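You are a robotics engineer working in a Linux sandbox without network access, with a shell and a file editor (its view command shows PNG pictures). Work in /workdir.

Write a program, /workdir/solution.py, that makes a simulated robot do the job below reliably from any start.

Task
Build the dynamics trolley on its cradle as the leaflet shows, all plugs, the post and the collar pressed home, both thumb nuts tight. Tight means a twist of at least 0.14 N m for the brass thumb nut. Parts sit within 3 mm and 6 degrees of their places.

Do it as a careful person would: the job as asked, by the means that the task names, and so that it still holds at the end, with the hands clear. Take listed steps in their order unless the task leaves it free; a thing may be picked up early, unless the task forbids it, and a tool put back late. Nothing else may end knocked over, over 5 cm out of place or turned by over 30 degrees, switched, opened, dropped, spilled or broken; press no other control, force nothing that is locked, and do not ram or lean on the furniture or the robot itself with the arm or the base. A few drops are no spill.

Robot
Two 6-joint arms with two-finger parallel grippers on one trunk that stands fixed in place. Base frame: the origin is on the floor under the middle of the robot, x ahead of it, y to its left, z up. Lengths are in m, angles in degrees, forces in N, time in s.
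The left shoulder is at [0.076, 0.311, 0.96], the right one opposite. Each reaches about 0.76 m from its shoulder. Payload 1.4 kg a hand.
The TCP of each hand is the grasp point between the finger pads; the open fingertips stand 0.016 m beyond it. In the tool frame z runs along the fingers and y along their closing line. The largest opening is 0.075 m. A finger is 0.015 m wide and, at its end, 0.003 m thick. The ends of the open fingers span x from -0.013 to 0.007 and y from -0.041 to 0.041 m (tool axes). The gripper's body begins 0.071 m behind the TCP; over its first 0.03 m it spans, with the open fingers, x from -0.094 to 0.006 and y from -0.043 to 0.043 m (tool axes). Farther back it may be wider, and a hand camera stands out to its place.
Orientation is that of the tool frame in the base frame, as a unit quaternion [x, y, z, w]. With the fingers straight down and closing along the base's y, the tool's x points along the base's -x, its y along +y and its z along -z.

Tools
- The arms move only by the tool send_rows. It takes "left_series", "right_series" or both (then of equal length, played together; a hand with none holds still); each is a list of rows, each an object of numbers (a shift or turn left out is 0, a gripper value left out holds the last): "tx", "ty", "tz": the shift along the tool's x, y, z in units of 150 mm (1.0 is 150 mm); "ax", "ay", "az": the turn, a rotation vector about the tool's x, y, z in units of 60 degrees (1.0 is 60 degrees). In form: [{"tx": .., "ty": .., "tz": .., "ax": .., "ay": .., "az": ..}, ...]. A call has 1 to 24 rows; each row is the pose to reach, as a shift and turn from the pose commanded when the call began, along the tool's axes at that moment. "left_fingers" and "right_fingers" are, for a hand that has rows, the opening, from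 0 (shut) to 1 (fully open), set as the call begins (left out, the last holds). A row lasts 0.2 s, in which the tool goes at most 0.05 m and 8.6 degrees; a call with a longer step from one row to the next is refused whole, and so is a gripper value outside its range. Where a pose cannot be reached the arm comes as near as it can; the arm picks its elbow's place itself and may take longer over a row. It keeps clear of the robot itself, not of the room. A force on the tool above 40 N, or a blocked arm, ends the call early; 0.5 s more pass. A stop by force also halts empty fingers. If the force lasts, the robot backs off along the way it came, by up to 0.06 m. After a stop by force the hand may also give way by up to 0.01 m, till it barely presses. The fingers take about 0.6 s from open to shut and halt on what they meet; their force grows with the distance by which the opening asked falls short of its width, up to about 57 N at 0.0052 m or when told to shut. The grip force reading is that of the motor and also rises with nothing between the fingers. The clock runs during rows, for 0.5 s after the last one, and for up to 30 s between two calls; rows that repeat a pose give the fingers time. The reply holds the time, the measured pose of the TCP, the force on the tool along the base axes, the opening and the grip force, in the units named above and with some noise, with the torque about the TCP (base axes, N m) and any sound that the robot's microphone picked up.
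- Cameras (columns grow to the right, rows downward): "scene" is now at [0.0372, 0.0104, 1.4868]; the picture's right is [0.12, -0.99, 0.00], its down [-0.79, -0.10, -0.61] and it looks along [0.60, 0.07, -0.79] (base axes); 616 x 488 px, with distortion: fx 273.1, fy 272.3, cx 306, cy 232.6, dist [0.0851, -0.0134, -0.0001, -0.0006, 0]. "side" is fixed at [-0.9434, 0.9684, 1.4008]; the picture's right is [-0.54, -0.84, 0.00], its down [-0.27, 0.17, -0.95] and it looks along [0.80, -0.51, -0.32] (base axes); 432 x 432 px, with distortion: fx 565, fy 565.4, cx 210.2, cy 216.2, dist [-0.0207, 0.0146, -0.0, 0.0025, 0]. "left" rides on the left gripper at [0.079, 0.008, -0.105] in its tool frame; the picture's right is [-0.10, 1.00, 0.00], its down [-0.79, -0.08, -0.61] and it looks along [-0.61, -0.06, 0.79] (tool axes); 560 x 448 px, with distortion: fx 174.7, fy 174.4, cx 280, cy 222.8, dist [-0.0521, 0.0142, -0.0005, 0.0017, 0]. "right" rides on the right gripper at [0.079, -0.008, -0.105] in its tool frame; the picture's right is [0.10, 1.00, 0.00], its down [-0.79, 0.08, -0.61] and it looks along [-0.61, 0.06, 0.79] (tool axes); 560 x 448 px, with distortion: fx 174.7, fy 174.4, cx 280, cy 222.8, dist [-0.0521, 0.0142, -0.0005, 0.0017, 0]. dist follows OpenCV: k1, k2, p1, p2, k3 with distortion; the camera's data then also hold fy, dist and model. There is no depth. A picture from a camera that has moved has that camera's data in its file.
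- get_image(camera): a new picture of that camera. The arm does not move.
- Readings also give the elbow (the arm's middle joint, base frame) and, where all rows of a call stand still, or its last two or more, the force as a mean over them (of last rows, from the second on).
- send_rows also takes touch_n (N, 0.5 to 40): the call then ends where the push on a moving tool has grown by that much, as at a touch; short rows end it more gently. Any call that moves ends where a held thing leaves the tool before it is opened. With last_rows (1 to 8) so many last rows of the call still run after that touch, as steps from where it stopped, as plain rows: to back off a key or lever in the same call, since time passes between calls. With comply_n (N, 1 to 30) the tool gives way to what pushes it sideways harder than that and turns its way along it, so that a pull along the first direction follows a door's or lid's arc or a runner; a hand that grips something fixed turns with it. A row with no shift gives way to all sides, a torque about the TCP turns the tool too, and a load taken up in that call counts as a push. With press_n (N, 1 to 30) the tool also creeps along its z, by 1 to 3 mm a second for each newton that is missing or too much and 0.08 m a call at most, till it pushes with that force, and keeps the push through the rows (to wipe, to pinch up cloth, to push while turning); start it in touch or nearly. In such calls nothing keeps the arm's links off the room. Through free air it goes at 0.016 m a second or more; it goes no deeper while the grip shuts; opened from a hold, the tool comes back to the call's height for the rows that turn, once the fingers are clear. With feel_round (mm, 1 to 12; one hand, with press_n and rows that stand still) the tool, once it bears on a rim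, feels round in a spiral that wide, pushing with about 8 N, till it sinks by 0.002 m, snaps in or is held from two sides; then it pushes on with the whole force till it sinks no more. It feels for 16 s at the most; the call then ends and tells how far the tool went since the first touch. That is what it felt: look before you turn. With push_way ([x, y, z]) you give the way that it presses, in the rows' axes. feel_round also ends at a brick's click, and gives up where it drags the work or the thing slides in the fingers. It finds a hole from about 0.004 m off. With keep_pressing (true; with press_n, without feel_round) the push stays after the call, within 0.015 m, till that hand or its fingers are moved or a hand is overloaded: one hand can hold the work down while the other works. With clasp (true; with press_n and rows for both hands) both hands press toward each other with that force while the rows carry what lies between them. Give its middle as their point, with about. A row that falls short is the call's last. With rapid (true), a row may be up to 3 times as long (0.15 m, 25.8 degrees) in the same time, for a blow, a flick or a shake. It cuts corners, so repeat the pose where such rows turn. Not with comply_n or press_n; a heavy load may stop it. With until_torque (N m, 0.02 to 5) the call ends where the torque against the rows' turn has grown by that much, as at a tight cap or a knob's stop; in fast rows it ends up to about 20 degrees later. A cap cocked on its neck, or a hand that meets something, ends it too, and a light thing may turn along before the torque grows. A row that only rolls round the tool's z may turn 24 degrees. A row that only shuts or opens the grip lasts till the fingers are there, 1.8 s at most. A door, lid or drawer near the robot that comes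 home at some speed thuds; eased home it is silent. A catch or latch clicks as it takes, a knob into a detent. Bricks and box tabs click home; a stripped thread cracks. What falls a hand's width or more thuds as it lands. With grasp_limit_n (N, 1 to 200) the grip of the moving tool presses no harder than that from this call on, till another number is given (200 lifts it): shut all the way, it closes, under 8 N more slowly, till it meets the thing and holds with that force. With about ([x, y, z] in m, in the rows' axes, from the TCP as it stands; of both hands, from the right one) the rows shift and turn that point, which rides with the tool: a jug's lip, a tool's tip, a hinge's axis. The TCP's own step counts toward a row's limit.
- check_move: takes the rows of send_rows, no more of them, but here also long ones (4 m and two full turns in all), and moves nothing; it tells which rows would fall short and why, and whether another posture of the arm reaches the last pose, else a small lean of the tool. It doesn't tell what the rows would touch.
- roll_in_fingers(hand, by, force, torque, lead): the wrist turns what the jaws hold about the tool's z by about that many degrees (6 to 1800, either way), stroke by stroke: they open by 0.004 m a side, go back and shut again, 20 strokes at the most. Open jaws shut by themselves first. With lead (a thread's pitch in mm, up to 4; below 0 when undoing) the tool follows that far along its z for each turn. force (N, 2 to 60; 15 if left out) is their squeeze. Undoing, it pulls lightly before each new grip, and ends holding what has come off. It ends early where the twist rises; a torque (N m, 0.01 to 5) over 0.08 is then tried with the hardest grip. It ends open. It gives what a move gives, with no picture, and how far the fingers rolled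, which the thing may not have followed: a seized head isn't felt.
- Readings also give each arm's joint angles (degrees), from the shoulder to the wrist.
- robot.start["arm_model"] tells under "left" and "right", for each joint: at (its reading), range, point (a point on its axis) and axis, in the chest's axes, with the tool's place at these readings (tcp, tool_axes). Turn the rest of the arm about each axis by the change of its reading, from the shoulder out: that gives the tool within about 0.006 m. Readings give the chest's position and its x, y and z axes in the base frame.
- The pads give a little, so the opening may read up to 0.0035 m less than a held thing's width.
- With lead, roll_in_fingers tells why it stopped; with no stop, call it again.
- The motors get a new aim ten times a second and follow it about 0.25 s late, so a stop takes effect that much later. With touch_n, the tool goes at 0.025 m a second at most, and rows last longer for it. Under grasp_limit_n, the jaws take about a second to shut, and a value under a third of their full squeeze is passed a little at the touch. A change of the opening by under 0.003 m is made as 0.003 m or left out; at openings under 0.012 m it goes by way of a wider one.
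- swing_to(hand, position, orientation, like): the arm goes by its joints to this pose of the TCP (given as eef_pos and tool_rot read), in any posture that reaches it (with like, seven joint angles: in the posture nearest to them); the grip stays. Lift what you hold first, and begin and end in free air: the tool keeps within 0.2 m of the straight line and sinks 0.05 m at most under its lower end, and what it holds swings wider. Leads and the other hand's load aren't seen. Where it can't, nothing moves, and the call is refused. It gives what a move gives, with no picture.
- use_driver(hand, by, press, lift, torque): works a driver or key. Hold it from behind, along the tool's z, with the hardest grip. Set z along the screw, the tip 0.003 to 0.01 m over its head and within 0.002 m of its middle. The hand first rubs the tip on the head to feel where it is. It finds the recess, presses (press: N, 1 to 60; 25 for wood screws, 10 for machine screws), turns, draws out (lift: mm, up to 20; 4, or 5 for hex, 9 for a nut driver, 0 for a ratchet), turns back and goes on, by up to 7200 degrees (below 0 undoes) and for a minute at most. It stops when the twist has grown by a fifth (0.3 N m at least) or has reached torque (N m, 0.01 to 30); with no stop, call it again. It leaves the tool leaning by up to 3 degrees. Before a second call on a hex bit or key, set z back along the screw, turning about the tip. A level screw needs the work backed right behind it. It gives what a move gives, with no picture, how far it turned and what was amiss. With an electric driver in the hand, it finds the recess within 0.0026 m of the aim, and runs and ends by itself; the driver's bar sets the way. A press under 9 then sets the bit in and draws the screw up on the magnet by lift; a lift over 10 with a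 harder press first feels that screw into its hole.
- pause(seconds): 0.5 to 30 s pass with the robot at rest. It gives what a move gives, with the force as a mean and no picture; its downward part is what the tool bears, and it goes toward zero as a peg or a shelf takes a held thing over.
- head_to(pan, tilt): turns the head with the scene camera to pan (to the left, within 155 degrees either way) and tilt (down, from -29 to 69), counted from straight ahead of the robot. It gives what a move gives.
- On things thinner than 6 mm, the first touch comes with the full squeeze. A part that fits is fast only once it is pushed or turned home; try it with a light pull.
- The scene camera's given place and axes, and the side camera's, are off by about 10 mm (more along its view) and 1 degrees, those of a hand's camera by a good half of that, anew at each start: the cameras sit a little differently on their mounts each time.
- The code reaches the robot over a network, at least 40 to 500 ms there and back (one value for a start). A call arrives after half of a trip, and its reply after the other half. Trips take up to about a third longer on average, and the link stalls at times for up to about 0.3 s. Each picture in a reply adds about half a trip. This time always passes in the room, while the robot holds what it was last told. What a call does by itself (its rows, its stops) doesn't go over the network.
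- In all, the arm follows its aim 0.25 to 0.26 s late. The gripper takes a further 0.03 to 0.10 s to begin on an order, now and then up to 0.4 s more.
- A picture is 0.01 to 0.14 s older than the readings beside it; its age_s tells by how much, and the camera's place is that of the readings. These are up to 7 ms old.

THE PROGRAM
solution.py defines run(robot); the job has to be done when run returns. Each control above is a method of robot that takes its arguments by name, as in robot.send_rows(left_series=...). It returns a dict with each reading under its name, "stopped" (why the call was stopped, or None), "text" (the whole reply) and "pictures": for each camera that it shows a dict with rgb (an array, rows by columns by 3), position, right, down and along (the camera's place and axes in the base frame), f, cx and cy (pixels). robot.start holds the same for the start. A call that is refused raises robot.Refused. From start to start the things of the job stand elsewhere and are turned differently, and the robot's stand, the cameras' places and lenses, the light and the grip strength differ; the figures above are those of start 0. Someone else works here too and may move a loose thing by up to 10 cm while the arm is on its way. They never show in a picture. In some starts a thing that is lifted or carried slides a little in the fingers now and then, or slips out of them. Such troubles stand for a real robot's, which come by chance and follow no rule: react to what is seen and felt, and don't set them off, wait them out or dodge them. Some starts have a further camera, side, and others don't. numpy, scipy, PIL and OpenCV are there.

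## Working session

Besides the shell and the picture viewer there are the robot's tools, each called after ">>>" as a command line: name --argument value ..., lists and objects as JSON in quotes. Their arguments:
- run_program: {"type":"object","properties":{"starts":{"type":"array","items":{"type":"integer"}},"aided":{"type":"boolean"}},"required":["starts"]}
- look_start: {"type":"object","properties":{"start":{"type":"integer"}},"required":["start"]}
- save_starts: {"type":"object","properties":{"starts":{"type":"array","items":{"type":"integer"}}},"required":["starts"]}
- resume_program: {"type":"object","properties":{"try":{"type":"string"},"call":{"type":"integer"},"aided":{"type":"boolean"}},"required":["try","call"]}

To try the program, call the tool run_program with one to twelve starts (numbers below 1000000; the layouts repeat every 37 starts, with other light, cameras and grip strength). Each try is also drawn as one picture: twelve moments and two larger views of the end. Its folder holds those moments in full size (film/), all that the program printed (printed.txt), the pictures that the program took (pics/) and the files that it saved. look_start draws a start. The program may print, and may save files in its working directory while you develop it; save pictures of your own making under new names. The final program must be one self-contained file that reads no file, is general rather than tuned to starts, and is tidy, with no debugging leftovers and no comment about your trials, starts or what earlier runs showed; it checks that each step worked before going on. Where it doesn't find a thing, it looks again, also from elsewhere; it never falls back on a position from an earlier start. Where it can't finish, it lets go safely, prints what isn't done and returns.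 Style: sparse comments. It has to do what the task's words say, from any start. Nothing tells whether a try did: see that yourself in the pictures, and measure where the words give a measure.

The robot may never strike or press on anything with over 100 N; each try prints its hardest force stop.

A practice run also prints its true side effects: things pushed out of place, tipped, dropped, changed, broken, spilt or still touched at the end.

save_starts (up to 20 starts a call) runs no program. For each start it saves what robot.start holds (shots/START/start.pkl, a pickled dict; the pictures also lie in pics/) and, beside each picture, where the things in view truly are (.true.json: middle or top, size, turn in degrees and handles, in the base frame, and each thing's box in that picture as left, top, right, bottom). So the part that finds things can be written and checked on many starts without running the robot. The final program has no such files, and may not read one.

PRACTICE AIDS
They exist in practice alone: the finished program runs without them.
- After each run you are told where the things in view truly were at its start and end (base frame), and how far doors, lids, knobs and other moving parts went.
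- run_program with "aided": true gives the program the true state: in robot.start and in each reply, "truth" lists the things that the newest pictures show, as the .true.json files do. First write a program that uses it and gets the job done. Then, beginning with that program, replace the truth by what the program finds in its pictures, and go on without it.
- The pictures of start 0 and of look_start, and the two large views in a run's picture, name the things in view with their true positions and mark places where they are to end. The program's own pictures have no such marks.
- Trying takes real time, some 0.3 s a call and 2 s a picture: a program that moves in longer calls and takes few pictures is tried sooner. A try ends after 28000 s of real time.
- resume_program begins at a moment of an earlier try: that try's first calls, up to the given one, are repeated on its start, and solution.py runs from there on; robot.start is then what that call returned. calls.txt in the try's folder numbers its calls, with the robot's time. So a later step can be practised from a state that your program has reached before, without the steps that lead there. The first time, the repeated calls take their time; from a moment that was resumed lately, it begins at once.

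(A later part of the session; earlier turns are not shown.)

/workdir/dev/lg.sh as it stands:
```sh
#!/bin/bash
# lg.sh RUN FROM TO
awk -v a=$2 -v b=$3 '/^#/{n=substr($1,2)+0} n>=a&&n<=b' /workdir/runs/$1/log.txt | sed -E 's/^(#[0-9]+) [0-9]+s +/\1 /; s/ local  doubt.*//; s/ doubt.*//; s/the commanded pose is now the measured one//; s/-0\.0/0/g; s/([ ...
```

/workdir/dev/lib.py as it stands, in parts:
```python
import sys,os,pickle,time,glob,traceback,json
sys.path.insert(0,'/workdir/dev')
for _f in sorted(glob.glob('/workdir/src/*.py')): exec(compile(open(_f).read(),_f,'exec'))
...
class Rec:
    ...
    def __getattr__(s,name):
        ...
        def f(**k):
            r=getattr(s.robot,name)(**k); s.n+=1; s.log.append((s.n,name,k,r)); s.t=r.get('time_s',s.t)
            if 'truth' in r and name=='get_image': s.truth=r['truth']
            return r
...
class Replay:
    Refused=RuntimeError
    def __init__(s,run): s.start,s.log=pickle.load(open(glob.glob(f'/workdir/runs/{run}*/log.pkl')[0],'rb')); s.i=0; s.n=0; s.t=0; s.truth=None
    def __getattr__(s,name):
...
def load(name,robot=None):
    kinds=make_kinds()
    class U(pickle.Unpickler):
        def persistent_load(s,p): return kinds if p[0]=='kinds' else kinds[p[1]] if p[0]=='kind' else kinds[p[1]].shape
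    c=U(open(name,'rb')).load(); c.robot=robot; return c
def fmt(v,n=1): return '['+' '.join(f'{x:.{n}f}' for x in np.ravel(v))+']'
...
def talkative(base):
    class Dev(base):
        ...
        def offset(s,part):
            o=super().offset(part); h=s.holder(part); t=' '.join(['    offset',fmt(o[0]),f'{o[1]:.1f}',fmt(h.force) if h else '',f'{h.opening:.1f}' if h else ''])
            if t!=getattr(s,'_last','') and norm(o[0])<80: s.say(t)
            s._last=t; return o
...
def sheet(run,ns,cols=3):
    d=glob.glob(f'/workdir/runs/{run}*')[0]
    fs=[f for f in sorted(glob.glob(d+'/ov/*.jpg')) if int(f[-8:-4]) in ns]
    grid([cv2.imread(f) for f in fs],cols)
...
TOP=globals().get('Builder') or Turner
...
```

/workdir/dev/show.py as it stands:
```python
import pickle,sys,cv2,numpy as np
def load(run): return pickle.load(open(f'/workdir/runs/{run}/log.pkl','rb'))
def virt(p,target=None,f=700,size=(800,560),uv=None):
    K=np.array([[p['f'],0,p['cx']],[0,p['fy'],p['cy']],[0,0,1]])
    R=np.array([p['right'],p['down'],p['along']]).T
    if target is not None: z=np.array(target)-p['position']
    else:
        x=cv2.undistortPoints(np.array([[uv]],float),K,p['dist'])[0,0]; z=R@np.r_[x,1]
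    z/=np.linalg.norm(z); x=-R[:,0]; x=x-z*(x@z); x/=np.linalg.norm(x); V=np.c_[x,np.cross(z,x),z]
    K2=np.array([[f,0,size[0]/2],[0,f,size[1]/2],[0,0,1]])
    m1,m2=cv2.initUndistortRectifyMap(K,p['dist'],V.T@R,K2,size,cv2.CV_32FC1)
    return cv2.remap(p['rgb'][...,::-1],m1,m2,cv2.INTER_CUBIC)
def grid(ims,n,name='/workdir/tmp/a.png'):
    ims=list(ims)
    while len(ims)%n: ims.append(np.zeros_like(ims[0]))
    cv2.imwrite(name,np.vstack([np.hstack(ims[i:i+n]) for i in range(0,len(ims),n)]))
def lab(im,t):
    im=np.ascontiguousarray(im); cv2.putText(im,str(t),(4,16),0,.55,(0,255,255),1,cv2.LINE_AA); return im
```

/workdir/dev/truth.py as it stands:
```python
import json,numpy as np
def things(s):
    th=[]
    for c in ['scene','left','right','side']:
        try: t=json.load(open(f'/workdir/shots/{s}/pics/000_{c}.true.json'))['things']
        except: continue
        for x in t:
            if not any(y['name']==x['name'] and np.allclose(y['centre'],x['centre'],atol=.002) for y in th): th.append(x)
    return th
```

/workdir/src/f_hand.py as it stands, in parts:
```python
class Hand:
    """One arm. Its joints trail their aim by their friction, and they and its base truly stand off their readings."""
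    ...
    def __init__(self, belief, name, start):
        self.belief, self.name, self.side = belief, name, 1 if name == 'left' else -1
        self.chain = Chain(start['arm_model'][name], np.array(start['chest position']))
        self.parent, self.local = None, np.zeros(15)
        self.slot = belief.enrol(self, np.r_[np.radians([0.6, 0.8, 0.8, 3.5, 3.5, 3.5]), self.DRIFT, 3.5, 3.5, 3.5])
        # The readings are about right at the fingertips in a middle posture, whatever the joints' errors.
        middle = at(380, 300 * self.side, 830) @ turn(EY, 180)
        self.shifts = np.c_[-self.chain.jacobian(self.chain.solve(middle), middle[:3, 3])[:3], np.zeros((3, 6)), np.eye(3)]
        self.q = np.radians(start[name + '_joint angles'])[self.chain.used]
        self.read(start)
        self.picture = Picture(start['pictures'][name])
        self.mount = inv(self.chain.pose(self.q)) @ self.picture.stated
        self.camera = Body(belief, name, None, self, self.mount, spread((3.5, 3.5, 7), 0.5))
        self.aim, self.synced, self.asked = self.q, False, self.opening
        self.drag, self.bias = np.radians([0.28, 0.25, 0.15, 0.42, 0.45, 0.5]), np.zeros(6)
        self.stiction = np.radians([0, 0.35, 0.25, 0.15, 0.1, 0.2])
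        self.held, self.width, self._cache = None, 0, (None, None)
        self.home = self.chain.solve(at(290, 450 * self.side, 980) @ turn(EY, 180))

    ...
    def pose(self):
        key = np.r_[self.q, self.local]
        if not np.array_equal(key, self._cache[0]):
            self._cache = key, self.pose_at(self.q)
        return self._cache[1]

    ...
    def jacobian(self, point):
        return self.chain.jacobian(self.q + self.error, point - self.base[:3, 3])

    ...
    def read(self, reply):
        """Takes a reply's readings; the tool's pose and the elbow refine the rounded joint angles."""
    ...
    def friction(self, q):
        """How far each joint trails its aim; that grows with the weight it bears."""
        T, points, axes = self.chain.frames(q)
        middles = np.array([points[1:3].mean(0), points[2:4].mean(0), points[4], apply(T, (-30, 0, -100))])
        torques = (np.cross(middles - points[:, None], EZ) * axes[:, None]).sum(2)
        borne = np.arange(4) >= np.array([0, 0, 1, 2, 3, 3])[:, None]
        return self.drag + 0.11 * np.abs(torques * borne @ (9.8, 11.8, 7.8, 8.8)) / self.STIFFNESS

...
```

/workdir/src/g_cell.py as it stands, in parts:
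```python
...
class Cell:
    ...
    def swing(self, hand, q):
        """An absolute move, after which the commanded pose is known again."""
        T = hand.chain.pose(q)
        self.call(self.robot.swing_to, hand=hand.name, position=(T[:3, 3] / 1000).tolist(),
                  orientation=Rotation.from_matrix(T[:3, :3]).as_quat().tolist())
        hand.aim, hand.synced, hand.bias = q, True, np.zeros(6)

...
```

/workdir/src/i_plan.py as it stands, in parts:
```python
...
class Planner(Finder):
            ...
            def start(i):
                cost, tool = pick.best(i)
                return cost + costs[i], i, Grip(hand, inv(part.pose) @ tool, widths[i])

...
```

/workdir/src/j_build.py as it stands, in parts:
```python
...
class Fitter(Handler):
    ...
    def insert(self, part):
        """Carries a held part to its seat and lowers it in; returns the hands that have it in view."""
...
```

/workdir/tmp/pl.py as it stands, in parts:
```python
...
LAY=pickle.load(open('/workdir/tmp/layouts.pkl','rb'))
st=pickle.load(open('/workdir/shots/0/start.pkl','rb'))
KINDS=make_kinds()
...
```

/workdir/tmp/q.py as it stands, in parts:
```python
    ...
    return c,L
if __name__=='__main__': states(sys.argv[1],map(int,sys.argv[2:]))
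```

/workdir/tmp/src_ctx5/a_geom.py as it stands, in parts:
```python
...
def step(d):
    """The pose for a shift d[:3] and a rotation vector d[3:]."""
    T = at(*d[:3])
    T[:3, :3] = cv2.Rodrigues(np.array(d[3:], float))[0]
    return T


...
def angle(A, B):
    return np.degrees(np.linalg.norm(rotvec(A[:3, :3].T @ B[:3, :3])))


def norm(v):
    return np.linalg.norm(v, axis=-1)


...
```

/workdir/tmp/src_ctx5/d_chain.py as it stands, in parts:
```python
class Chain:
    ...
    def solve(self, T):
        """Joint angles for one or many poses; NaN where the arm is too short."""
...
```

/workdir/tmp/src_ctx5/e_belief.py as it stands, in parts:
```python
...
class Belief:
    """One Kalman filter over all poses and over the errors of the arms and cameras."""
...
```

```bash
cd /workdir && dev/lg.sh 023_start2 136 230 | head -45; echo ------; dev/lg.sh 023_start7 90 400 | head -140
```

```text
#136 offset [-0.1 0.3 -0.2] 1.7  
#136 DONE 2 ballast
#136 PLAN keeper 4.6 [('l', 40, 40)] 2s
#138 look l board 0.76 keeper 0.68
#140 look l board 0.68 keeper 0.57
#145 settle 0.97 in 4
#146 closed 38.7/39.6 [-0.8 0.3 -0.8][0 -0.2 -0.1]
#147 look l board 0.49 keeper 0.22
#149 hold l keeper 0.40 n70 moved [0 -0.1 -0.1][-0.3 -0.4 0.2] 38.7
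#153 look l cradle 0.56 wheel set 0.52
#153 hold l keeper 0.39 n62 moved [0 0 0.1][0 -0.3 0] 38.7
#154 look r cradle 0.39 keeper 0.48 local [0 -1.2 -0.1][0 -0.4 1.7]
#156 look l cradle 0.56 wheel set 0.53
#156 hold l keeper 0.40 n60 moved [0 0.1 -0.1][-0.3 0 -0.1] 38.7
#157 look r cradle 0.39 keeper 0.46 local [0 -1.1 -0.2][-0.2 -0.3 1.2]
#164 settle 1.05 in 7
#164 offset [1.4 -0.9 14.9] 0.6 [-0.9 0.3 -0.3] 38.7
#165 offset [0.5 -0.6 9.1] 0.4 [-7.2 5.1 2.4] 38.7
#166 offset [5.8 -2.5 11.1] 1.7 [6.0 -5.3 1.9] 38.7
#167 offset [3.8 -3.4 7.2] 1.3 [2.3 -1.9 10.3] 38.7
#168 look l cradle 0.56 wheel set 0.52
#168 hold l keeper 0.38 n63 moved [-0.2 0 0][-0.8 0.2 -0.3] 38.7
#169 look r cradle 0.40 keeper 0.38 local [-0.2 -0.9 -0.3][-1.3 0.2 1.4]
#171 look l cradle 0.56 wheel set 0.51
#171 hold l keeper 0.38 n66 moved [0.1 0.1 0][0.1 0 -0.1] 38.7
#172 look r cradle 0.38 keeper 0.55 local [-0.2 -0.7 -0.3][-0.6 0.1 1.2]
#178 settle 0.93 in 6
#178 offset [1.1 -1.0 14.0] 0.7 [0.4 -0.5 0.1] 38.7
#179 offset [-0.3 0 8.5] 0.2 [-0.7 1.8 2.2] 38.7
#180 offset [2.2 0.1 7.8] 0.5 [-2.1 1.9 3.5] 38.7
#181 offset [0.6 -0.2 5.4] 0.5 [-1.3 0 9.8] 38.7
#186 TEXT stops so far: 1 | stopped in row 3 (left hand): the arm was blocked;  [-6.9 5.7 1.1]
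The keeper, attempt 1: the left arm stopped: stopped in row 3 (left hand): the arm was blocked; .
#187 TEXT stops so far: 1 [-7.2 5.3 1.2]
#188 TEXT stops so far: 1 [-5.7 6.1 1.8]
#189 TEXT stops so far: 1 [-6.9 4.4 1.1]
#190 TEXT stops so far: 1 [-6.4 5.0 2.2]
#191 TEXT stops so far: 1 [5.6 0.9 -2.5]
#191 PLAN keeper 2.2 [('l', 40, 39)] 0s
#192 TEXT stops so far: 1 [-5.8 4.4 0]
#193 TEXT stops so far: 1 [6.5 0.4 -3.1]
#194 TEXT stops so far: 1 [-5.3 3.6 0.7]
#195 look l cradle 0.57 wheel set 0.57
#195 hold l keeper 0.46 n58 moved [0.1 4.0 3.2][8.8 0.2 0.7] 38.7
#196 look r cradle 0.42 keeper 0.26 local [-0.3 1.5 3.5][17.3 0.5 1.1]
------
#90 offset [-0.5 0.1 0.3] 0.4  
#90 DONE 1 wheel set
#90 PLAN ballast 1.4 [('l', 60, 10)] 2s
#92 look l board 0.53 ballast 0.62
#94 look l board 0.74 ballast 0.61
#99 settle 0.82 in 4
#100 closed 59.6/60.0 [-0.3 0.7 -0.7][0 -0.3 0.2]
#101 look l board 0.66 ballast 0.50
#103 hold l ballast 0.62 n94 moved [-0.1 0.2 0][-0.4 0.9 -0.2] 59.6
#107 look l cradle 0.73 wheel set 0.59
#107 hold l ballast 0.67 n96 moved [0 -0.2 -0.4][0 -0.1 -0.2] 59.4
#108 look r cradle 0.63 ballast 0.42 local [0.2 -0.3 -1.2][-1.6 -0.4 -0.3]
#110 look l cradle 0.75 wheel set 0.60
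#110 hold l ballast 0.72 n97 moved [0 0.1 -0.4][0.2 -0.1 0.1] 59.4
#111 look r cradle 0.66 ballast 0.45 local [0.3 -0.3 -1.6][-1.6 -0.7 -0.3]
#118 settle 1.37 in 7
#118 offset [0.8 -0.2 9.7] 0.2 [0.7 0.2 -2.4] 59.4
#119 offset [0.2 -0.2 8.8] 0.4 [-6.0 3.0 0.4] 59.4
#120 offset [-0.3 -0.8 8.2] 0.3 [3.1 -1.2 7.5] 59.4
#121 offset [-0.5 -0.5 8.0] 0.4 [3.0 -1.6 8.7] 59.4
#122 look l cradle 0.69 wheel set 0.57
#122 hold l ballast 0.56 n97 moved [-0.1 -0.5 -0.9][-0.6 0.3 0.1] 59.4
#123 look r cradle 0.71 ballast 0.45 local [0.3 -0.8 -2.7][-2.6 -0.2 0.2]
#125 look l cradle 0.72 wheel set 0.50
#125 hold l ballast 0.55 n87 moved [-0.1 0.1 -0.2][0 0.1 -0.1] 59.4
#126 look r cradle 0.70 ballast 0.31 local [0.2 -0.7 -2.9][-2.3 0.1 0.5]
#133 settle 2.52 in 7
#133 offset [0 -0.3 8.2] 0.9 [5.6 -2.5 -4.3] 59.4
#134 offset [-2.1 1.1 0.6] 0.8 [0.1 0.3 1.1] 59.4
#135 offset [-1.3 1.0 0.6] 0.4 [-4.8 2.7 3.6] 59.4
#142 look l cradle 0.76 ballast 0.64
#143 look r cradle 0.72 ballast 0.59
#144 offset [0.7 0 -0.3] 1.2  
#144 DONE 2 ballast
#149 look l cradle 0.67 ballast 9.00
#151 look l cradle 0.80 ballast 0.74
#151 inspect keeper [254.0 232.0 758.0] True [249.6 231.4 748.2][52.6 94.3 89.9]
#151 PLAN keeper 6.5 [('l', 40, 3), ('r', 17, 92)] 3s
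#153 look l cradle 0.82 keeper 0.70
#155 look l cradle 0.78 keeper 0.70
#160 settle 0.60 in 4
#161 closed 39.1/39.6 [-0.9 -0.2 -0.3][0.2 -0.6 -0.2]
#162 look l cradle 0.79 keeper 0.66
#164 hold l keeper 0.73 n89 moved [-0.1 -0.2 -0.2][1.0 0.8 -0.9] 39.1
#166 hold l keeper 0.61 n84 moved [-0.1 0 -0.2][-0.6 0.2 0.6] 39.1
#168 look r keeper 0.59 keeper 0.59 local [-0.1 -0.6 -2.3][1.2 1.4 0.1]
#170 hold l keeper 0.62 n86 moved [-0.1 0.1 -0.1][-0.4 -0.2 0.1] 39.1
#171 look r keeper 0.51 keeper 0.51 local [-0.2 -0.5 -2.5][0.4 1.5 0.5]
#177 settle 1.47 in 5
#178 closed 17.4/17.2 [-1.7 -0.3 -1.2][0.1 0 0]
#179 look l keeper 0.63 keeper 0.63
#180 look r keeper 0.40 keeper 0.40
#183 hold r keeper 0.49 n63 moved [0 0.1 -0.3][-1.5 1.1 0.4] 17.4
#184 look l keeper 0.66 keeper 0.66 local [0.6 0 -0.6][-2.0 0.8 0.6]
#188 look r cradle 0.36 wheel set 05
#188 hold r keeper 0.58 n62 moved [-0.1 0.1 -0.1][0.8 0.1 -0.2] 17.1
#189 look l cradle 0.93 keeper 0.30 local [0.4 0.1 -0.7][-1.1 0.1 0.1]
#191 look r cradle 0.36 wheel set 02
#191 hold r keeper 0.70 n60 moved [-0.1 0 0][0 0.1 0] 17.1
#192 look l cradle 0.96 keeper 0.41 local [-0.1 0.1 -0.4][-1.1 0.1 0]
#199 settle 1.93 in 7
#199 offset [-0.3 -0.2 11.0] 0.4 [2.1 0.2 -0.5] 17.1
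#200 offset [-1.0 -0.4 8.2] 0.5 [-3.3 -2.7 0.5] 17.1
#201 offset [-0.6 -0.3 6.7] 0.3 [0.7 -0.3 4.8] 17.1
#206 TEXT heard: snap [1.4 2.5 30.4]
#211 look r cradle 0.49 keeper 0.64
#212 look l cradle 0.97 keeper 0.42
#213 offset [-0.2 0.3 0.1] 1.3  
#213 DONE 3 keeper
#218 look l cradle 0.72 keeper 9.00
#220 look l cradle 0.78 keeper 9.00
#220 inspect keeper [344.0 229.0 758.0] True [347.2 224.9 748.7][13.5 -115.2 -129.3]
#220 PLAN keeper 6.6 [('l', 40, 4), ('r', 17, 86)] 1s
#222 look l cradle 0.82 keeper 0.68
#224 look l cradle 0.72 keeper 0.74
#228 settle 0.97 in 3
#229 closed 39.1/39.6 [0.3 -0.7 0.7][0.3 0.1 0.1]
#230 look l cradle 0.70 keeper 0.69
#232 hold l keeper 0.71 n81 moved [0 0.1 0][1.8 0.2 1.1] 39.1
#233 TEXT heard: thud | stopped in row 23 (left hand): the held thing left the tool;  [1.2 0.2 1.5]
The keeper, attempt 1: the left arm stopped: stopped in row 23 (left hand): the held thing left the tool; .
#241 look r cradle 0.46 post 9.00
#243 look r cradle 0.68 post 9.00
#243 inspect keeper [311.0 -83.0 758.0] True [312.2 -86.3 754.4][3.1 -178.2 1.8]
#243 PLAN keeper 7.0 [('r', 40, 21), ('l', 17, 138)] 6s
#245 look r cradle 0.60 keeper 0.65
#247 look r cradle 0.54 keeper 0.65
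#249 settle 0.87 in 1
#250 closed 39.3/39.6 [0.4 -1.0 -0.2][-0.2 -0.1 -0.1]
#251 look r cradle 0.53 keeper 0.59
#253 hold r keeper 0.58 n85 moved [-0.2 -0.5 0.4][1.8 0.5 -0.4] 39.3
#255 hold r keeper 0.53 n84 moved [-0.1 0 0][1.0 -0.3 0.7] 39.3
#257 look l keeper 0.52 keeper 0.52 local [0.5 1.9 0.3][1.9 -0.4 -0.3]
#259 hold r keeper 0.53 n61 moved [-0.1 -0.1 -0.3][0.6 -0.1 0.2] 39.3
#260 look l keeper 0.48 keeper 0.48 local [0.5 1.8 0][2.4 -0.8 -0.1]
#261 settle 0.48 in 0
#262 closed 17.4/17.2 [-0.7 0.2 -1.0][-0.1 0 -0.1]
#263 look r keeper 0.53 keeper 0.53
#264 look l keeper 0.33 keeper 0.33
#267 hold l keeper 0.53 n56 moved [0 -0.1 0.8][-1.4 -2.4 0.1] 17.2
#268 look r keeper 0.69 keeper 0.69 local [0.6 -0.2 -0.1][-1.5 -1.4 0.5]
#273 look l cradle 0.65 keeper 9.00
#273 hold l keeper 0.56 n65 moved [0.1 0.1 0.1][0.9 0.1 0.3] 17.1
#274 look r cradle 0.48 keeper 0.65 local [-1.1 -0.1 -0.4][-1.3 0 1.2]
#276 look l cradle 0.65 keeper 9.00
#276 hold l keeper 0.50 n57 moved [0 0 0][0.1 -0.1 0.1] 17.1
#277 look r cradle 0.48 keeper 0.59 local [-1.1 -0.1 -0.5][-1.2 -0.1 1.3]
#283 settle 0.74 in 6
#283 offset [1.7 -0.2 13.6] 1.3 [1.0 -0.5 -0.2] 17.1
#284 offset [-0.4 0.3 9.0] 0.8 [-0.3 0.3 2.4] 17.1
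#285 offset [0.1 0.4 8.4] 0.8 [-0.6 1.5 4.7] 17.1
#286 offset [-0.6 2.0 4.9] 1.2 [-2.0 1.0 8.1] 17.1
#290 TEXT heard: snap [-1.7 1.2 23.8]
#295 look l cradle 0.66 keeper 0.59
#296 look r cradle 0.49 keeper 0.58
#298 offset [-0.2 -0.2 -0.4] 1.1  
#298 DONE 4 keeper
#298 PLAN tow eye 3.3 [('r', 31, 40)] 2s
#300 look r board 0.55 tow eye 0.69
#302 look r board 0.64 tow eye 0.64
#308 settle 4.58 in 5
#308 closed 48.3/31.4 [1.9 3.9 3.2][-1.9 -0.1 1.1]
The tow eye, attempt 1: the right fingers do not get to the tow eye.
#314 look r board 0.67 tow eye 0.81
#316 look r board 0.84 tow eye 0.85
#316 PLAN tow eye 3.8 [('r', 31, 42)] 0s
#318 look r board 0.61 tow eye 0.72
#320 look r board 0.70 tow eye 0.60
#325 settle 0.92 in 4
#326 closed 31.1/31.4 [0 0.7 0.9][-0.1 0.4 0.3]
#327 look r board 0.73 tow eye 0.63
#329 hold r tow eye 0.41 n77 moved [0 -0.4 0][-0.6 -0.5 -0.1] 31.1
#334 look r cradle 0.61 keeper 0.49
#334 hold r tow eye 0.20 n76 moved [0 0 0][0 0 0] 31.1
The tow eye, attempt 2: the tow eye does not show in the fingers.
#338 PLAN tow eye 2.2 [('r', 31, 40)] 0s
#342 look r cradle 0.60 keeper 0.55
#342 hold r tow eye 0.44 n47 moved [-7.8 0.4 1.7][0.8 22.6 -1.2] 31.1
#343 look l cradle 0.66 tow eye 0.11 local [-8.7 0 2.6][-1.1 20.6 -1.3]
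Traceback (most recent call last):
```

```bash
cd /workdir && python3 -c "
import sys; sys.path.insert(0,'dev')
from lib import *
sheet('023_start7',[300,302,320,327,329,334,342,343,314])
"
```

```text
(no output)
```

View /workdir/tmp/a.png

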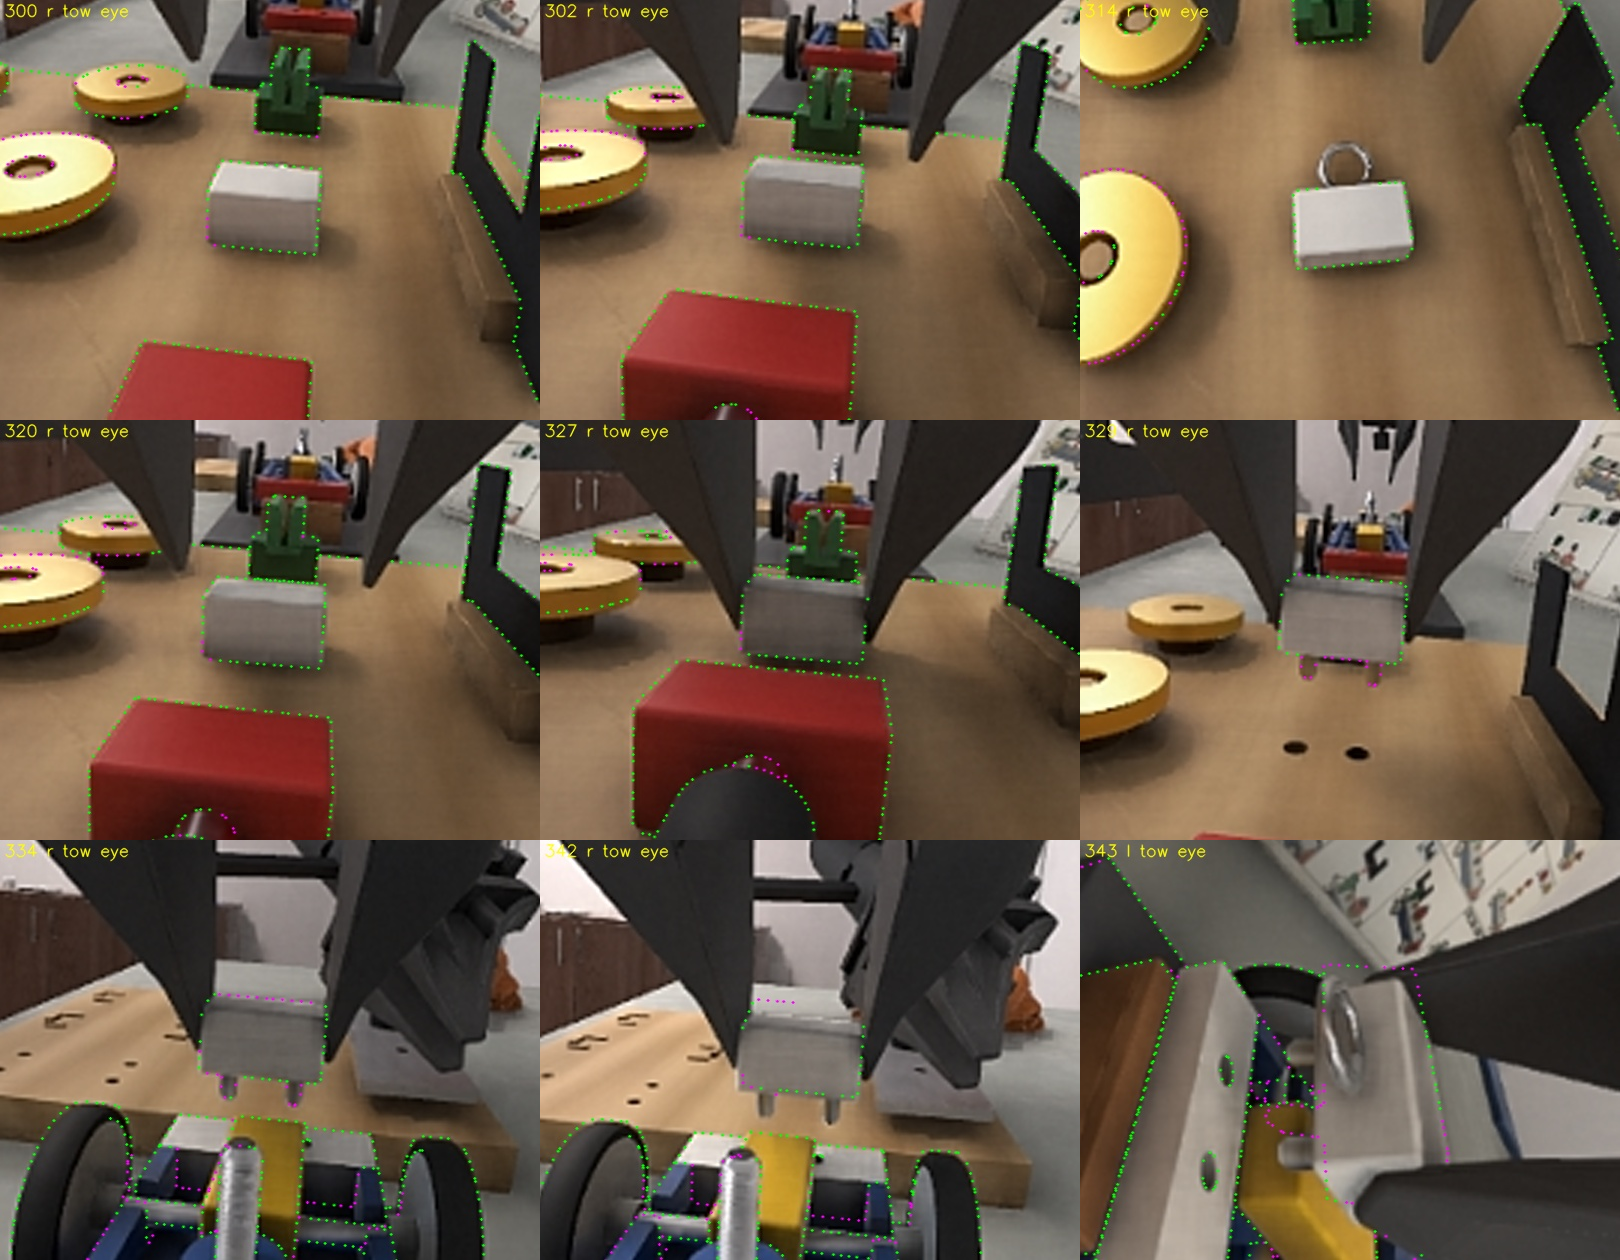

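```bash
cd /workdir && cat > tmp/jl.py <<'EOF'
import sys; sys.path.insert(0,'/workdir/dev')
from lib import *
Dev=talkative(TOP)
def joints(run,a,b):
    d=glob.glob(f'/workdir/runs/{run}')[0]
    st,log=pickle.load(open(d+'/log.pkl','rb'))
    c=load(sorted(glob.glob(d+'/x*.pkl')+glob.glob(d+'/s*.pkl'),key=os.path.getmtime)[-1])
    cmd={}; sc=np.repeat([150,np.pi/3],3)
    for n,name,k,r in log:
        if n>b: break
        if name=='get_image': continue
        for h in c.hands:
            q0=h.q; h.read(r)
            if name=='swing_to' and k['hand']==h.name:
                T=at(*np.array(k['position'])*1000); T[:3,:3]=Rotation.from_quat(k['orientation']).as_matrix(); cmd[h.name]=T
            if h.name+'_series' in k and h.name in cmd:
                rows=k[h.name+'_series']; Ts=[cmd[h.name]@step(np.array([w[x] for x in ('tx','ty','tz','ax','ay','az')])*sc) for w in rows]; cmd[h.name]=Ts[-1]
                if n>=a: print(n,h.name[0],len(rows),'dq',fmt(np.degrees(h.q-q0),2),'aim-q',fmt(np.degrees(h.chain.solve(Ts[-1])-h.q),2),'tcp',fmt(h.pose[:3,3]),'F',fmt(h.force),f'{h.opening:.1f}',r.get('heard',''))
            if r['stopped']: cmd[h.name]=h.chain.pose(h.q)
    for h in c.hands: print(h.name,'q',fmt(np.degrees(h.q),0),'fric',fmt(np.degrees(h.friction(h.q)),2)); print((h.jacobian(h.pose[:3,3])[:3]*np.pi/180).round(1))
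if __name__=='__main__': joints(sys.argv[1],int(sys.argv[2]),int(sys.argv[3]))
EOF
python3 tmp/jl.py 023_start2 150 186
```

```text
150 l 20 dq [38.56 36.63 -71.70 39.63 25.88 33.49] aim-q [-0.29 1.31 -0.12 -0.34 -0.62 -0.52] tcp [578.9 -40.5 836.7] F [-4.5 3.6 -0.6] 38.7 
151 r 1 dq [0.00 -0.01 -0.01 0.01 0.00 0.00] aim-q [-0.37 -0.46 -1.03 0.74 0.49 0.34] tcp [284.9 -451.5 983.8] F [0.5 0.2 -1.5] 13.6 
152 r 21 dq [32.74 57.97 -31.26 -86.86 -60.40 61.99] aim-q [-0.01 1.71 -1.37 -1.58 -1.14 1.16] tcp [637.1 -97.5 849.7] F [-5.6 -0.6 2.1] 13.6 
155 l 3 dq [-0.60 -0.01 2.12 -1.42 -2.02 -1.20] aim-q [-0.34 1.64 -0.08 -0.51 -0.65 -0.78] tcp [577.3 -37.3 824.6] F [0.2 -1.5 1.3] 38.7 
158 l 3 dq [-0.01 -0.34 -0.01 -0.11 0.49 -0.22] aim-q [-0.34 -0.35 -0.07 -0.41 -0.09 -0.56] tcp [579.0 -36.6 828.7] F [-2.9 1.4 -1.2] 38.7 
159 l 2 dq [-0.02 0.01 0.01 0.00 -0.09 0.22] aim-q [-0.32 -0.34 -0.08 -0.06 0.02 0.17] tcp [578.9 -36.8 828.4] F [-2.4 0.6 -1.2] 38.7 
160 l 2 dq [0.00 0.59 -0.54 0.72 0.03 0.40] aim-q [-0.32 -0.94 0.46 -0.77 -0.01 -0.02] tcp [577.4 -35.9 824.4] F [-4.1 3.2 -1.0] 38.7 
161 l 2 dq [0.00 -0.08 -0.04 -0.31 0.02 0.18] aim-q [-0.32 -0.62 0.49 -0.02 -0.03 -0.08] tcp [578.6 -36.9 825.9] F [3.3 -2.9 0.4] 38.7 
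162 l 2 dq [0.00 0.02 -0.07 0.62 0.00 -0.07] aim-q [-0.32 -0.62 0.56 -0.60 -0.03 -0.01] tcp [576.9 -35.6 825.1] F [1.6 -1.3 -0.1] 38.7 
163 l 2 dq [-0.03 0.01 -0.49 -0.11 -0.00 -0.01] aim-q [-0.30 -0.63 0.27 -0.29 -0.03 0.00] tcp [579.0 -36.8 828.2] F [1.2 -0.1 -0.1] 38.7 
164 l 2 dq [-0.02 0.02 -0.03 0.05 -0.13 0.02] aim-q [-0.28 -0.64 0.18 -0.34 0.03 -0.02] tcp [578.9 -36.9 828.0] F [-0.9 0.3 -0.3] 38.7 
165 l 3 dq [0.03 0.71 -0.31 0.08 0.01 0.07] aim-q [-0.31 1.46 0.49 -0.42 0.02 -0.09] tcp [578.1 -36.8 822.3] F [-7.2 5.1 2.4] 38.7 
166 l 4 dq [-0.01 -0.68 1.83 -2.95 0.42 -0.48] aim-q [-0.21 -0.27 0.69 0.12 0.30 -0.49] tcp [582.8 -38.5 823.8] F [6.0 -5.3 1.9] 38.7 
167 l 3 dq [0.08 0.22 0.24 -0.09 -0.34 -0.02] aim-q [-0.19 4.44 2.37 5.03 -1.93 0.01] tcp [580.9 -39.4 819.9] F [2.3 -1.9 10.3] 38.7 
170 l 5 dq [0.11 -2.25 2.18 -1.34 -0.30 0.00] aim-q [0.12 -2.40 1.79 -0.65 -0.57 -0.42] tcp [580.7 -41.8 832.2] F [7.0 -6.0 -0.6] 38.7 
173 l 2 dq [0.03 -0.34 0.57 0.91 0.04 -0.67] aim-q [0.09 -2.06 -0.27 0.78 -0.61 0.35] tcp [576.6 -38.4 830.5] F [4.1 -3.3 -1.3] 38.7 
174 l 3 dq [-0.05 0.97 -1.08 0.12 0.14 0.62] aim-q [0.14 -1.16 0.81 -0.51 0.10 0.69] tcp [578.6 -39.2 827.0] F [-5.5 4.4 -1.0] 38.7 
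175 l 2 dq [0.04 -0.02 -0.19 1.48 -0.20 0.26] aim-q [0.10 -0.66 1.00 -0.21 0.13 0.44] tcp [574.3 -37.3 825.5] F [0.3 -1.7 0.3] 38.7 
176 l 2 dq [0.05 -0.00 -0.10 -0.39 0.27 0.10] aim-q [0.04 -0.66 -0.01 -1.21 0.07 0.33] tcp [575.9 -38.4 827.0] F [-2.1 1.5 -0.2] 38.7 
177 l 2 dq [-0.03 -0.01 -0.10 -0.10 0.12 -0.07] aim-q [0.08 -0.65 0.10 -0.36 0.13 -0.05] tcp [576.9 -38.2 828.0] F [3.7 -1.6 0.3] 38.7 
178 l 2 dq [0.01 0.01 0.02 -0.28 0.01 0.09] aim-q [0.07 -0.66 0.08 0.04 0.12 -0.01] tcp [577.6 -38.9 828.3] F [0.4 -0.5 0.1] 38.7 
179 l 3 dq [0.02 0.48 0.09 0.00 0.04 -0.00] aim-q [0.05 1.61 -0.01 0.04 0.08 -0.01] tcp [576.4 -38.1 822.8] F [-0.7 1.8 2.2] 38.7 
180 l 4 dq [-0.15 0.19 -0.01 -0.68 -0.09 -0.60] aim-q [-0.01 1.87 1.24 -1.28 -0.72 -0.15] tcp [578.8 -37.9 822.0] F [-2.1 1.9 3.5] 38.7 
181 l 3 dq [0.02 0.07 0.23 0.00 -0.32 -0.01] aim-q [-0.13 4.56 2.52 5.01 -1.91 0.04] tcp [577.3 -38.1 819.7] F [-1.3 0.0 9.8] 38.7 
182 l 4 dq [0.10 -0.02 -0.17 -0.36 0.58 0.22] aim-q [0.04 1.97 1.48 -1.36 0.46 0.93] tcp [579.2 -39.0 822.0] F [-3.6 2.4 3.1] 38.7 
183 l 3 dq [0.01 0.18 0.04 0.14 -0.30 -0.06] aim-q [-0.11 4.47 2.71 4.92 -1.94 0.07] tcp [577.9 -39.2 819.5] F [-3.2 1.8 10.1] 38.7 
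184 l 3 dq [0.06 0.12 0.20 0.31 -0.16 -0.18] aim-q [-0.16 7.68 4.45 8.92 -3.68 0.22] tcp [575.4 -38.5 816.3] F [-0.5 -0.1 17.3] 38.7 
185 l 3 dq [0.02 0.23 0.51 -0.02 -0.15 -0.17] aim-q [-0.12 10.75 6.04 13.43 -5.38 0.20] tcp [572.9 -37.3 810.7] F [-1.5 -0.9 23.5] 38.7 
186 l 3 dq [0.17 -1.29 1.60 -1.56 0.41 0.28] aim-q [-0.28 15.43 6.85 19.14 -7.65 -0.38] tcp [574.1 -39.3 817.2] F [-6.9 5.7 1.1] 38.7 
left q [38 66 46 33 112 26] fric [0.23 1.95 0.71 1.01 0.71 0.70]
[[ -6.   -1.9  -3.5  -3.    1.4  -0. ]
 [ -8.9   1.5   2.7   2.3   2.5  -0.8]
 [ -0.  -10.4  -6.2  -1.8   0.6   0. ]]
right q [4 66 64 -12 29 34] fric [0.21 1.51 0.88 1.31 0.73 0.68]
[[ -3.5  -1.9  -3.7  -1.7   2.4  -0.3]
 [ 10.1  -0.1  -0.3  -0.1  -1.    0.3]
 [  0.  -10.   -5.8  -1.8  -1.3   0.6]]
```

```bash
cd /workdir && python3 -c "
import sys; sys.path.insert(0,'dev')
from lib import *
sheet('023_start2',[156,157,168,169,171,172,195,196,147])
"
```

```text
(no output)
```

View /workdir/tmp/a.png

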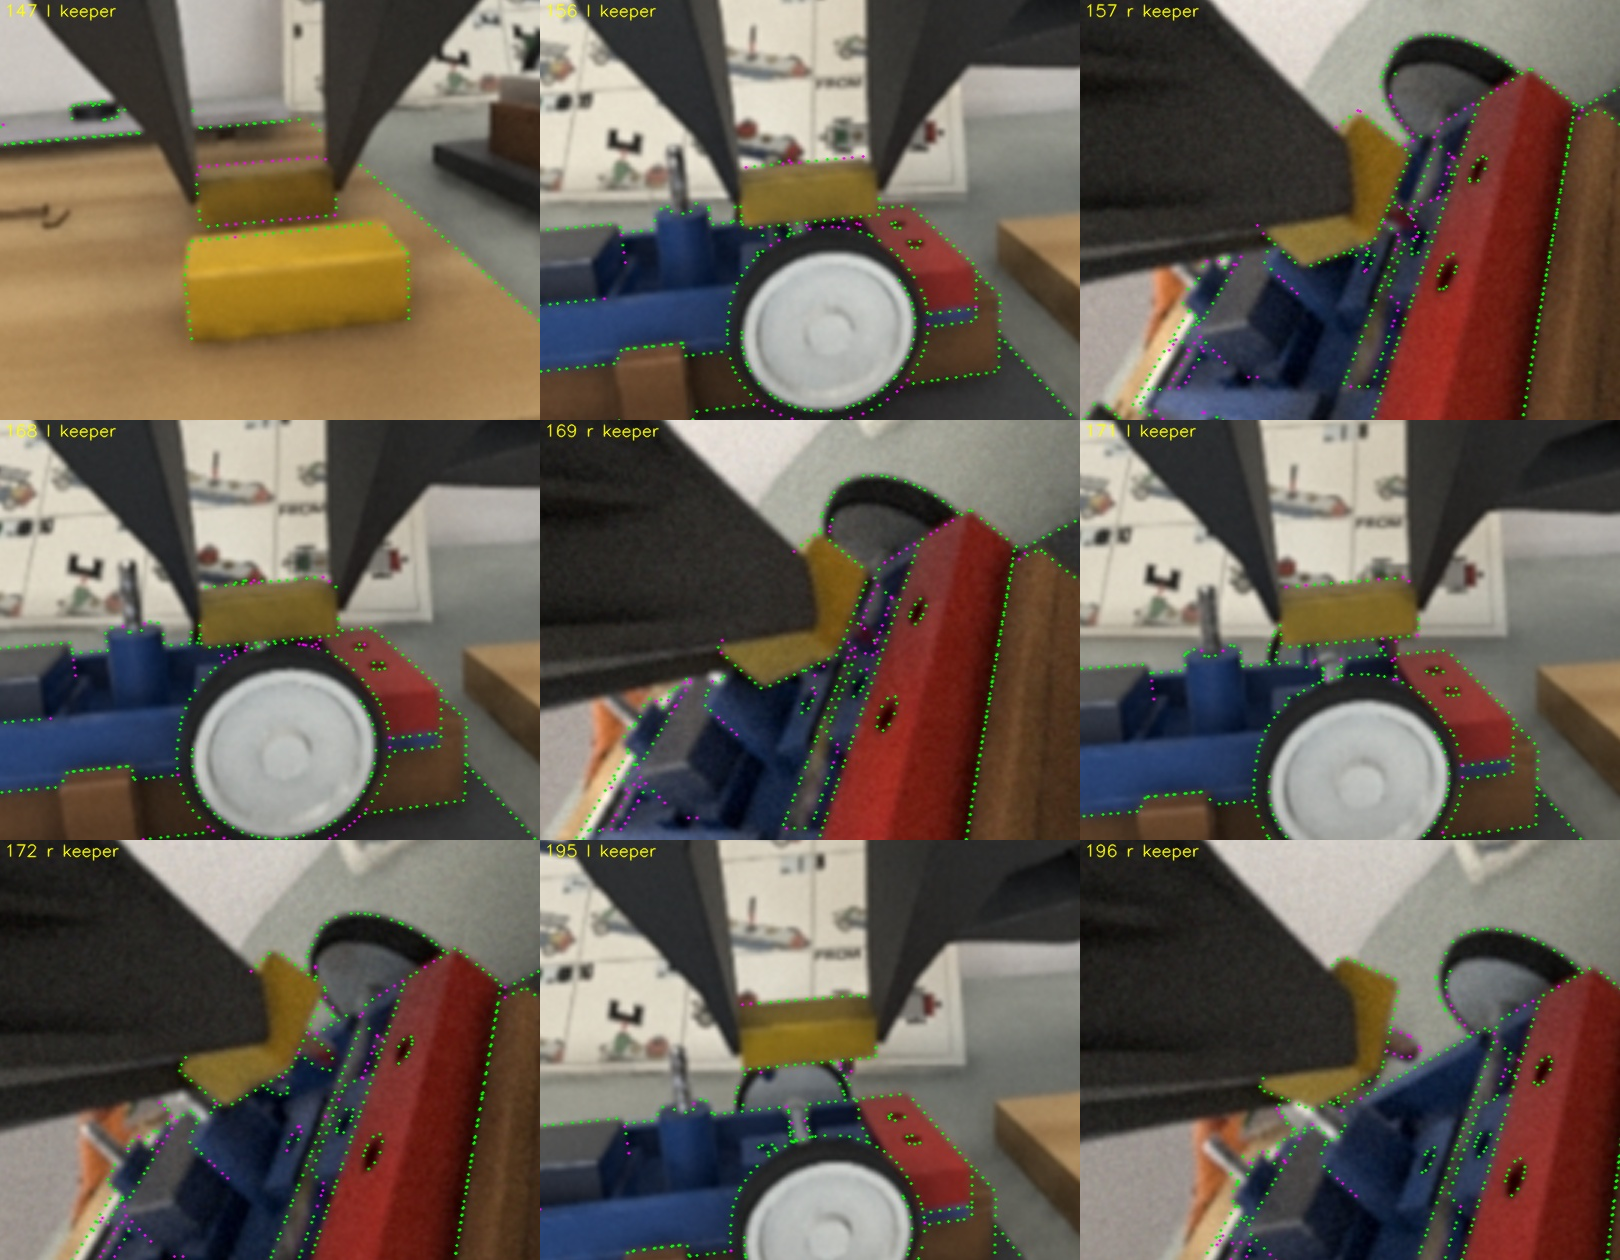

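```bash
cd /workdir && cat > tmp/blk.py <<'EOF'
import sys; sys.path.insert(0,'/workdir/dev')
from lib import *
for d in sorted(glob.glob('runs/*/log.pkl')):
    try:
        x=pickle.load(open(d,'rb')); st,log=x; assert len(log[0])==4
    except Exception as e: continue
    b=Belief()
    try: H=[Hand(b,n,pickle.load(open('shots/0/start.pkl','rb'))) for n in HANDS]
    except Exception as e: print(d,e); continue
    cmd={}; sc=np.repeat([150,np.pi/3],3)
    for n,name,k,r in log:
        if name=='get_image': continue
        for h in H:
            q0=h.q; h.read(r)
            if name=='swing_to' and k['hand']==h.name:
                T=at(*np.array(k['position'])*1000); T[:3,:3]=Rotation.from_quat(k['orientation']).as_matrix(); cmd[h.name]=T
            if h.name+'_series' in k and h.name in cmd:
                rows=k[h.name+'_series']; Ts=[cmd[h.name]@step(np.array([w.get(x,0) for x in ('tx','ty','tz','ax','ay','az')])*sc) for w in rows]; cmd[h.name]=Ts[-1]
                q=q0 if r['stopped'] else h.q
                e=np.degrees(h.chain.solve(Ts[-1])-q); T=h.chain.pose(q)
                if (np.abs(e).max()>9 and not r['stopped']) or 'blocked' in (r['stopped'] or ''): print(d[5:16],n,h.name[0],len(rows),'aim-q',fmt(e),f'{norm(T[:3,3]-Ts[-1][:3,3]):.0f}mm {angle(T,Ts[-1]):.0f}deg','F',fmt(h.force),r.get('heard',''),(r['stopped'] or '')[:60])
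            if r['stopped']: cmd[h.name]=h.chain.pose(h.q)
EOF
python3 tmp/blk.py; grep -h -r "blocked" runs/*/printed.txt runs/*/log.txt | cut -c1-200 | head; ls runs
```

```text
016_start7/ 308 r 3 aim-q [-0.1 6.9 3.5 9.3 4.3 -0.1] 123mm 20deg F [-1.2 0.4 14.6] snap 
023_start0/ 147 r 14 aim-q [-17.2 67.1 -65.1 -2.6 18.6 -59.7] 355mm 46deg F [3.7 -1.4 1.5]  stopped in row 9 (right hand): the arm was blocked; the comm
023_start19 267 r 3 aim-q [-0.1 9.9 5.3 8.0 4.9 0.4] 149mm 24deg F [-1.1 -0.6 24.3]  
023_start19 268 r 3 aim-q [-0.1 12.5 6.9 11.0 6.3 0.7] 188mm 31deg F [3.3 2.4 30.7]  
023_start19 269 r 2 aim-q [-0.0 15.3 8.6 12.6 7.5 1.0] 225mm 38deg F [-0.6 -0.4 37.1]  
023_start19 323 l 2 aim-q [0.0 10.0 5.5 -1.7 -3.4 -0.1] 111mm 14deg F [0.6 0.4 30.3]  
023_start19 324 l 2 aim-q [0.0 12.4 6.7 -2.1 -3.9 -0.2] 137mm 17deg F [0.3 0.5 35.8]  
023_start19 347 l 2 aim-q [0.0 10.1 5.4 -2.2 -1.3 -0.6] 110mm 13deg F [-0.6 -0.2 30.8]  
023_start19 348 l 2 aim-q [0.1 12.6 6.6 -2.7 -1.4 -0.8] 136mm 16deg F [-0.7 0.0 36.9]  
023_start19 395 l 2 aim-q [-0.1 10.4 5.6 -0.7 -1.4 -0.1] 115mm 15deg F [-0.3 -0.7 30.6]  
023_start19 396 l 2 aim-q [-0.1 13.0 6.6 -1.2 -1.9 -0.3] 141mm 18deg F [-0.6 -0.9 39.0]  
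023_start19 448 l 2 aim-q [0.1 10.6 6.2 -0.5 -1.7 0.1] 120mm 16deg F [0.6 1.0 33.1]  
023_start19 449 l 2 aim-q [0.1 13.1 7.1 -0.7 -1.9 -0.0] 144mm 20deg F [-0.3 1.0 39.9]  
023_start2/ 184 l 3 aim-q [-0.2 7.8 4.2 9.1 -3.7 0.2] 139mm 21deg F [-0.5 -0.1 17.3]  
023_start2/ 185 l 3 aim-q [-0.1 10.8 5.8 13.6 -5.4 0.2] 192mm 31deg F [-1.5 -0.9 23.5]  
023_start2/ 186 l 3 aim-q [-0.1 14.2 8.2 17.8 -7.2 -0.1] 250mm 41deg F [-6.9 5.7 1.1]  stopped in row 3 (left hand): the arm was blocked; the comma
023_start23 249 r 14 aim-q [-37.8 61.6 -59.4 -3.6 1.5 3.3] 362mm 41deg F [2.9 -1.6 1.4]  stopped in row 7 (right hand): the arm was blocked (forearm 
023_start33 370 r 3 aim-q [-0.1 6.8 2.2 2.6 10.6 -0.1] 103mm 16deg F [3.4 -0.4 16.9]  
023_start33 371 r 3 aim-q [-0.1 9.3 3.9 2.6 15.1 -0.0] 145mm 22deg F [2.4 -1.2 23.9]  
023_start33 372 r 3 aim-q [-0.1 11.4 5.6 3.1 19.8 0.3] 183mm 28deg F [-0.7 0.3 29.9]  
023_start33 373 r 3 aim-q [-0.1 14.1 6.9 3.5 23.9 0.8] 223mm 34deg F [1.3 -0.9 36.2]  
023_start33 395 r 3 aim-q [-0.1 9.4 4.3 3.1 11.9 0.0] 139mm 20deg F [-2.8 -0.7 24.2]  
023_start33 396 r 3 aim-q [-0.1 11.6 5.7 4.2 15.8 0.5] 176mm 27deg F [-2.9 -1.2 30.4]  
023_start33 397 r 2 aim-q [-0.2 14.2 7.3 4.6 19.0 1.0] 213mm 32deg F [4.5 -0.2 38.6]  
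023_start7/ 206 r 2 aim-q [0.0 9.5 5.6 3.8 3.7 -0.1] 119mm 19deg F [1.4 2.5 30.4] snap 
#147 280s    TEXT the right forearm leant on something, up to 59 N | stops so far: 1 | stopped in row 9 (right hand): the arm was blocked; the commanded pose is now the measured one [3.7 -1.4 1.5]
The ballast, attempt 2: the right arm stopped: stopped in row 9 (right hand): the arm was blocked; the commanded pose is now the measured one.
#186 306s    TEXT stops so far: 1 | stopped in row 3 (left hand): the arm was blocked; the commanded pose is now the measured one [-6.9 5.7 1.1]
The keeper, attempt 1: the left arm stopped: stopped in row 3 (left hand): the arm was blocked; the commanded pose is now the measured one.
#249 411s    TEXT the right forearm leant on something, up to 42 N | stops so far: 1 | stopped in row 7 (right hand): the arm was blocked (forearm on something outside); the commanded pose is now the 
The ballast, attempt 5: the right arm stopped: stopped in row 7 (right hand): the arm was blocked (forearm on something outside); the commanded pose is now the measured one.
004_start2
005_start0
006_start7
007_start7
008_start5
009_start5
010_start0
011_start1
011_start2
012_start2
013_start0
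013_start6
014_start7
015_start7
016_start2
016_start7
017_start7
018_start7
019_start7
020_start7
021_start7
022_start11
022_start14
022_start2
023_start0
023_start19
023_start2
023_start23
023_start33
023_start7
```

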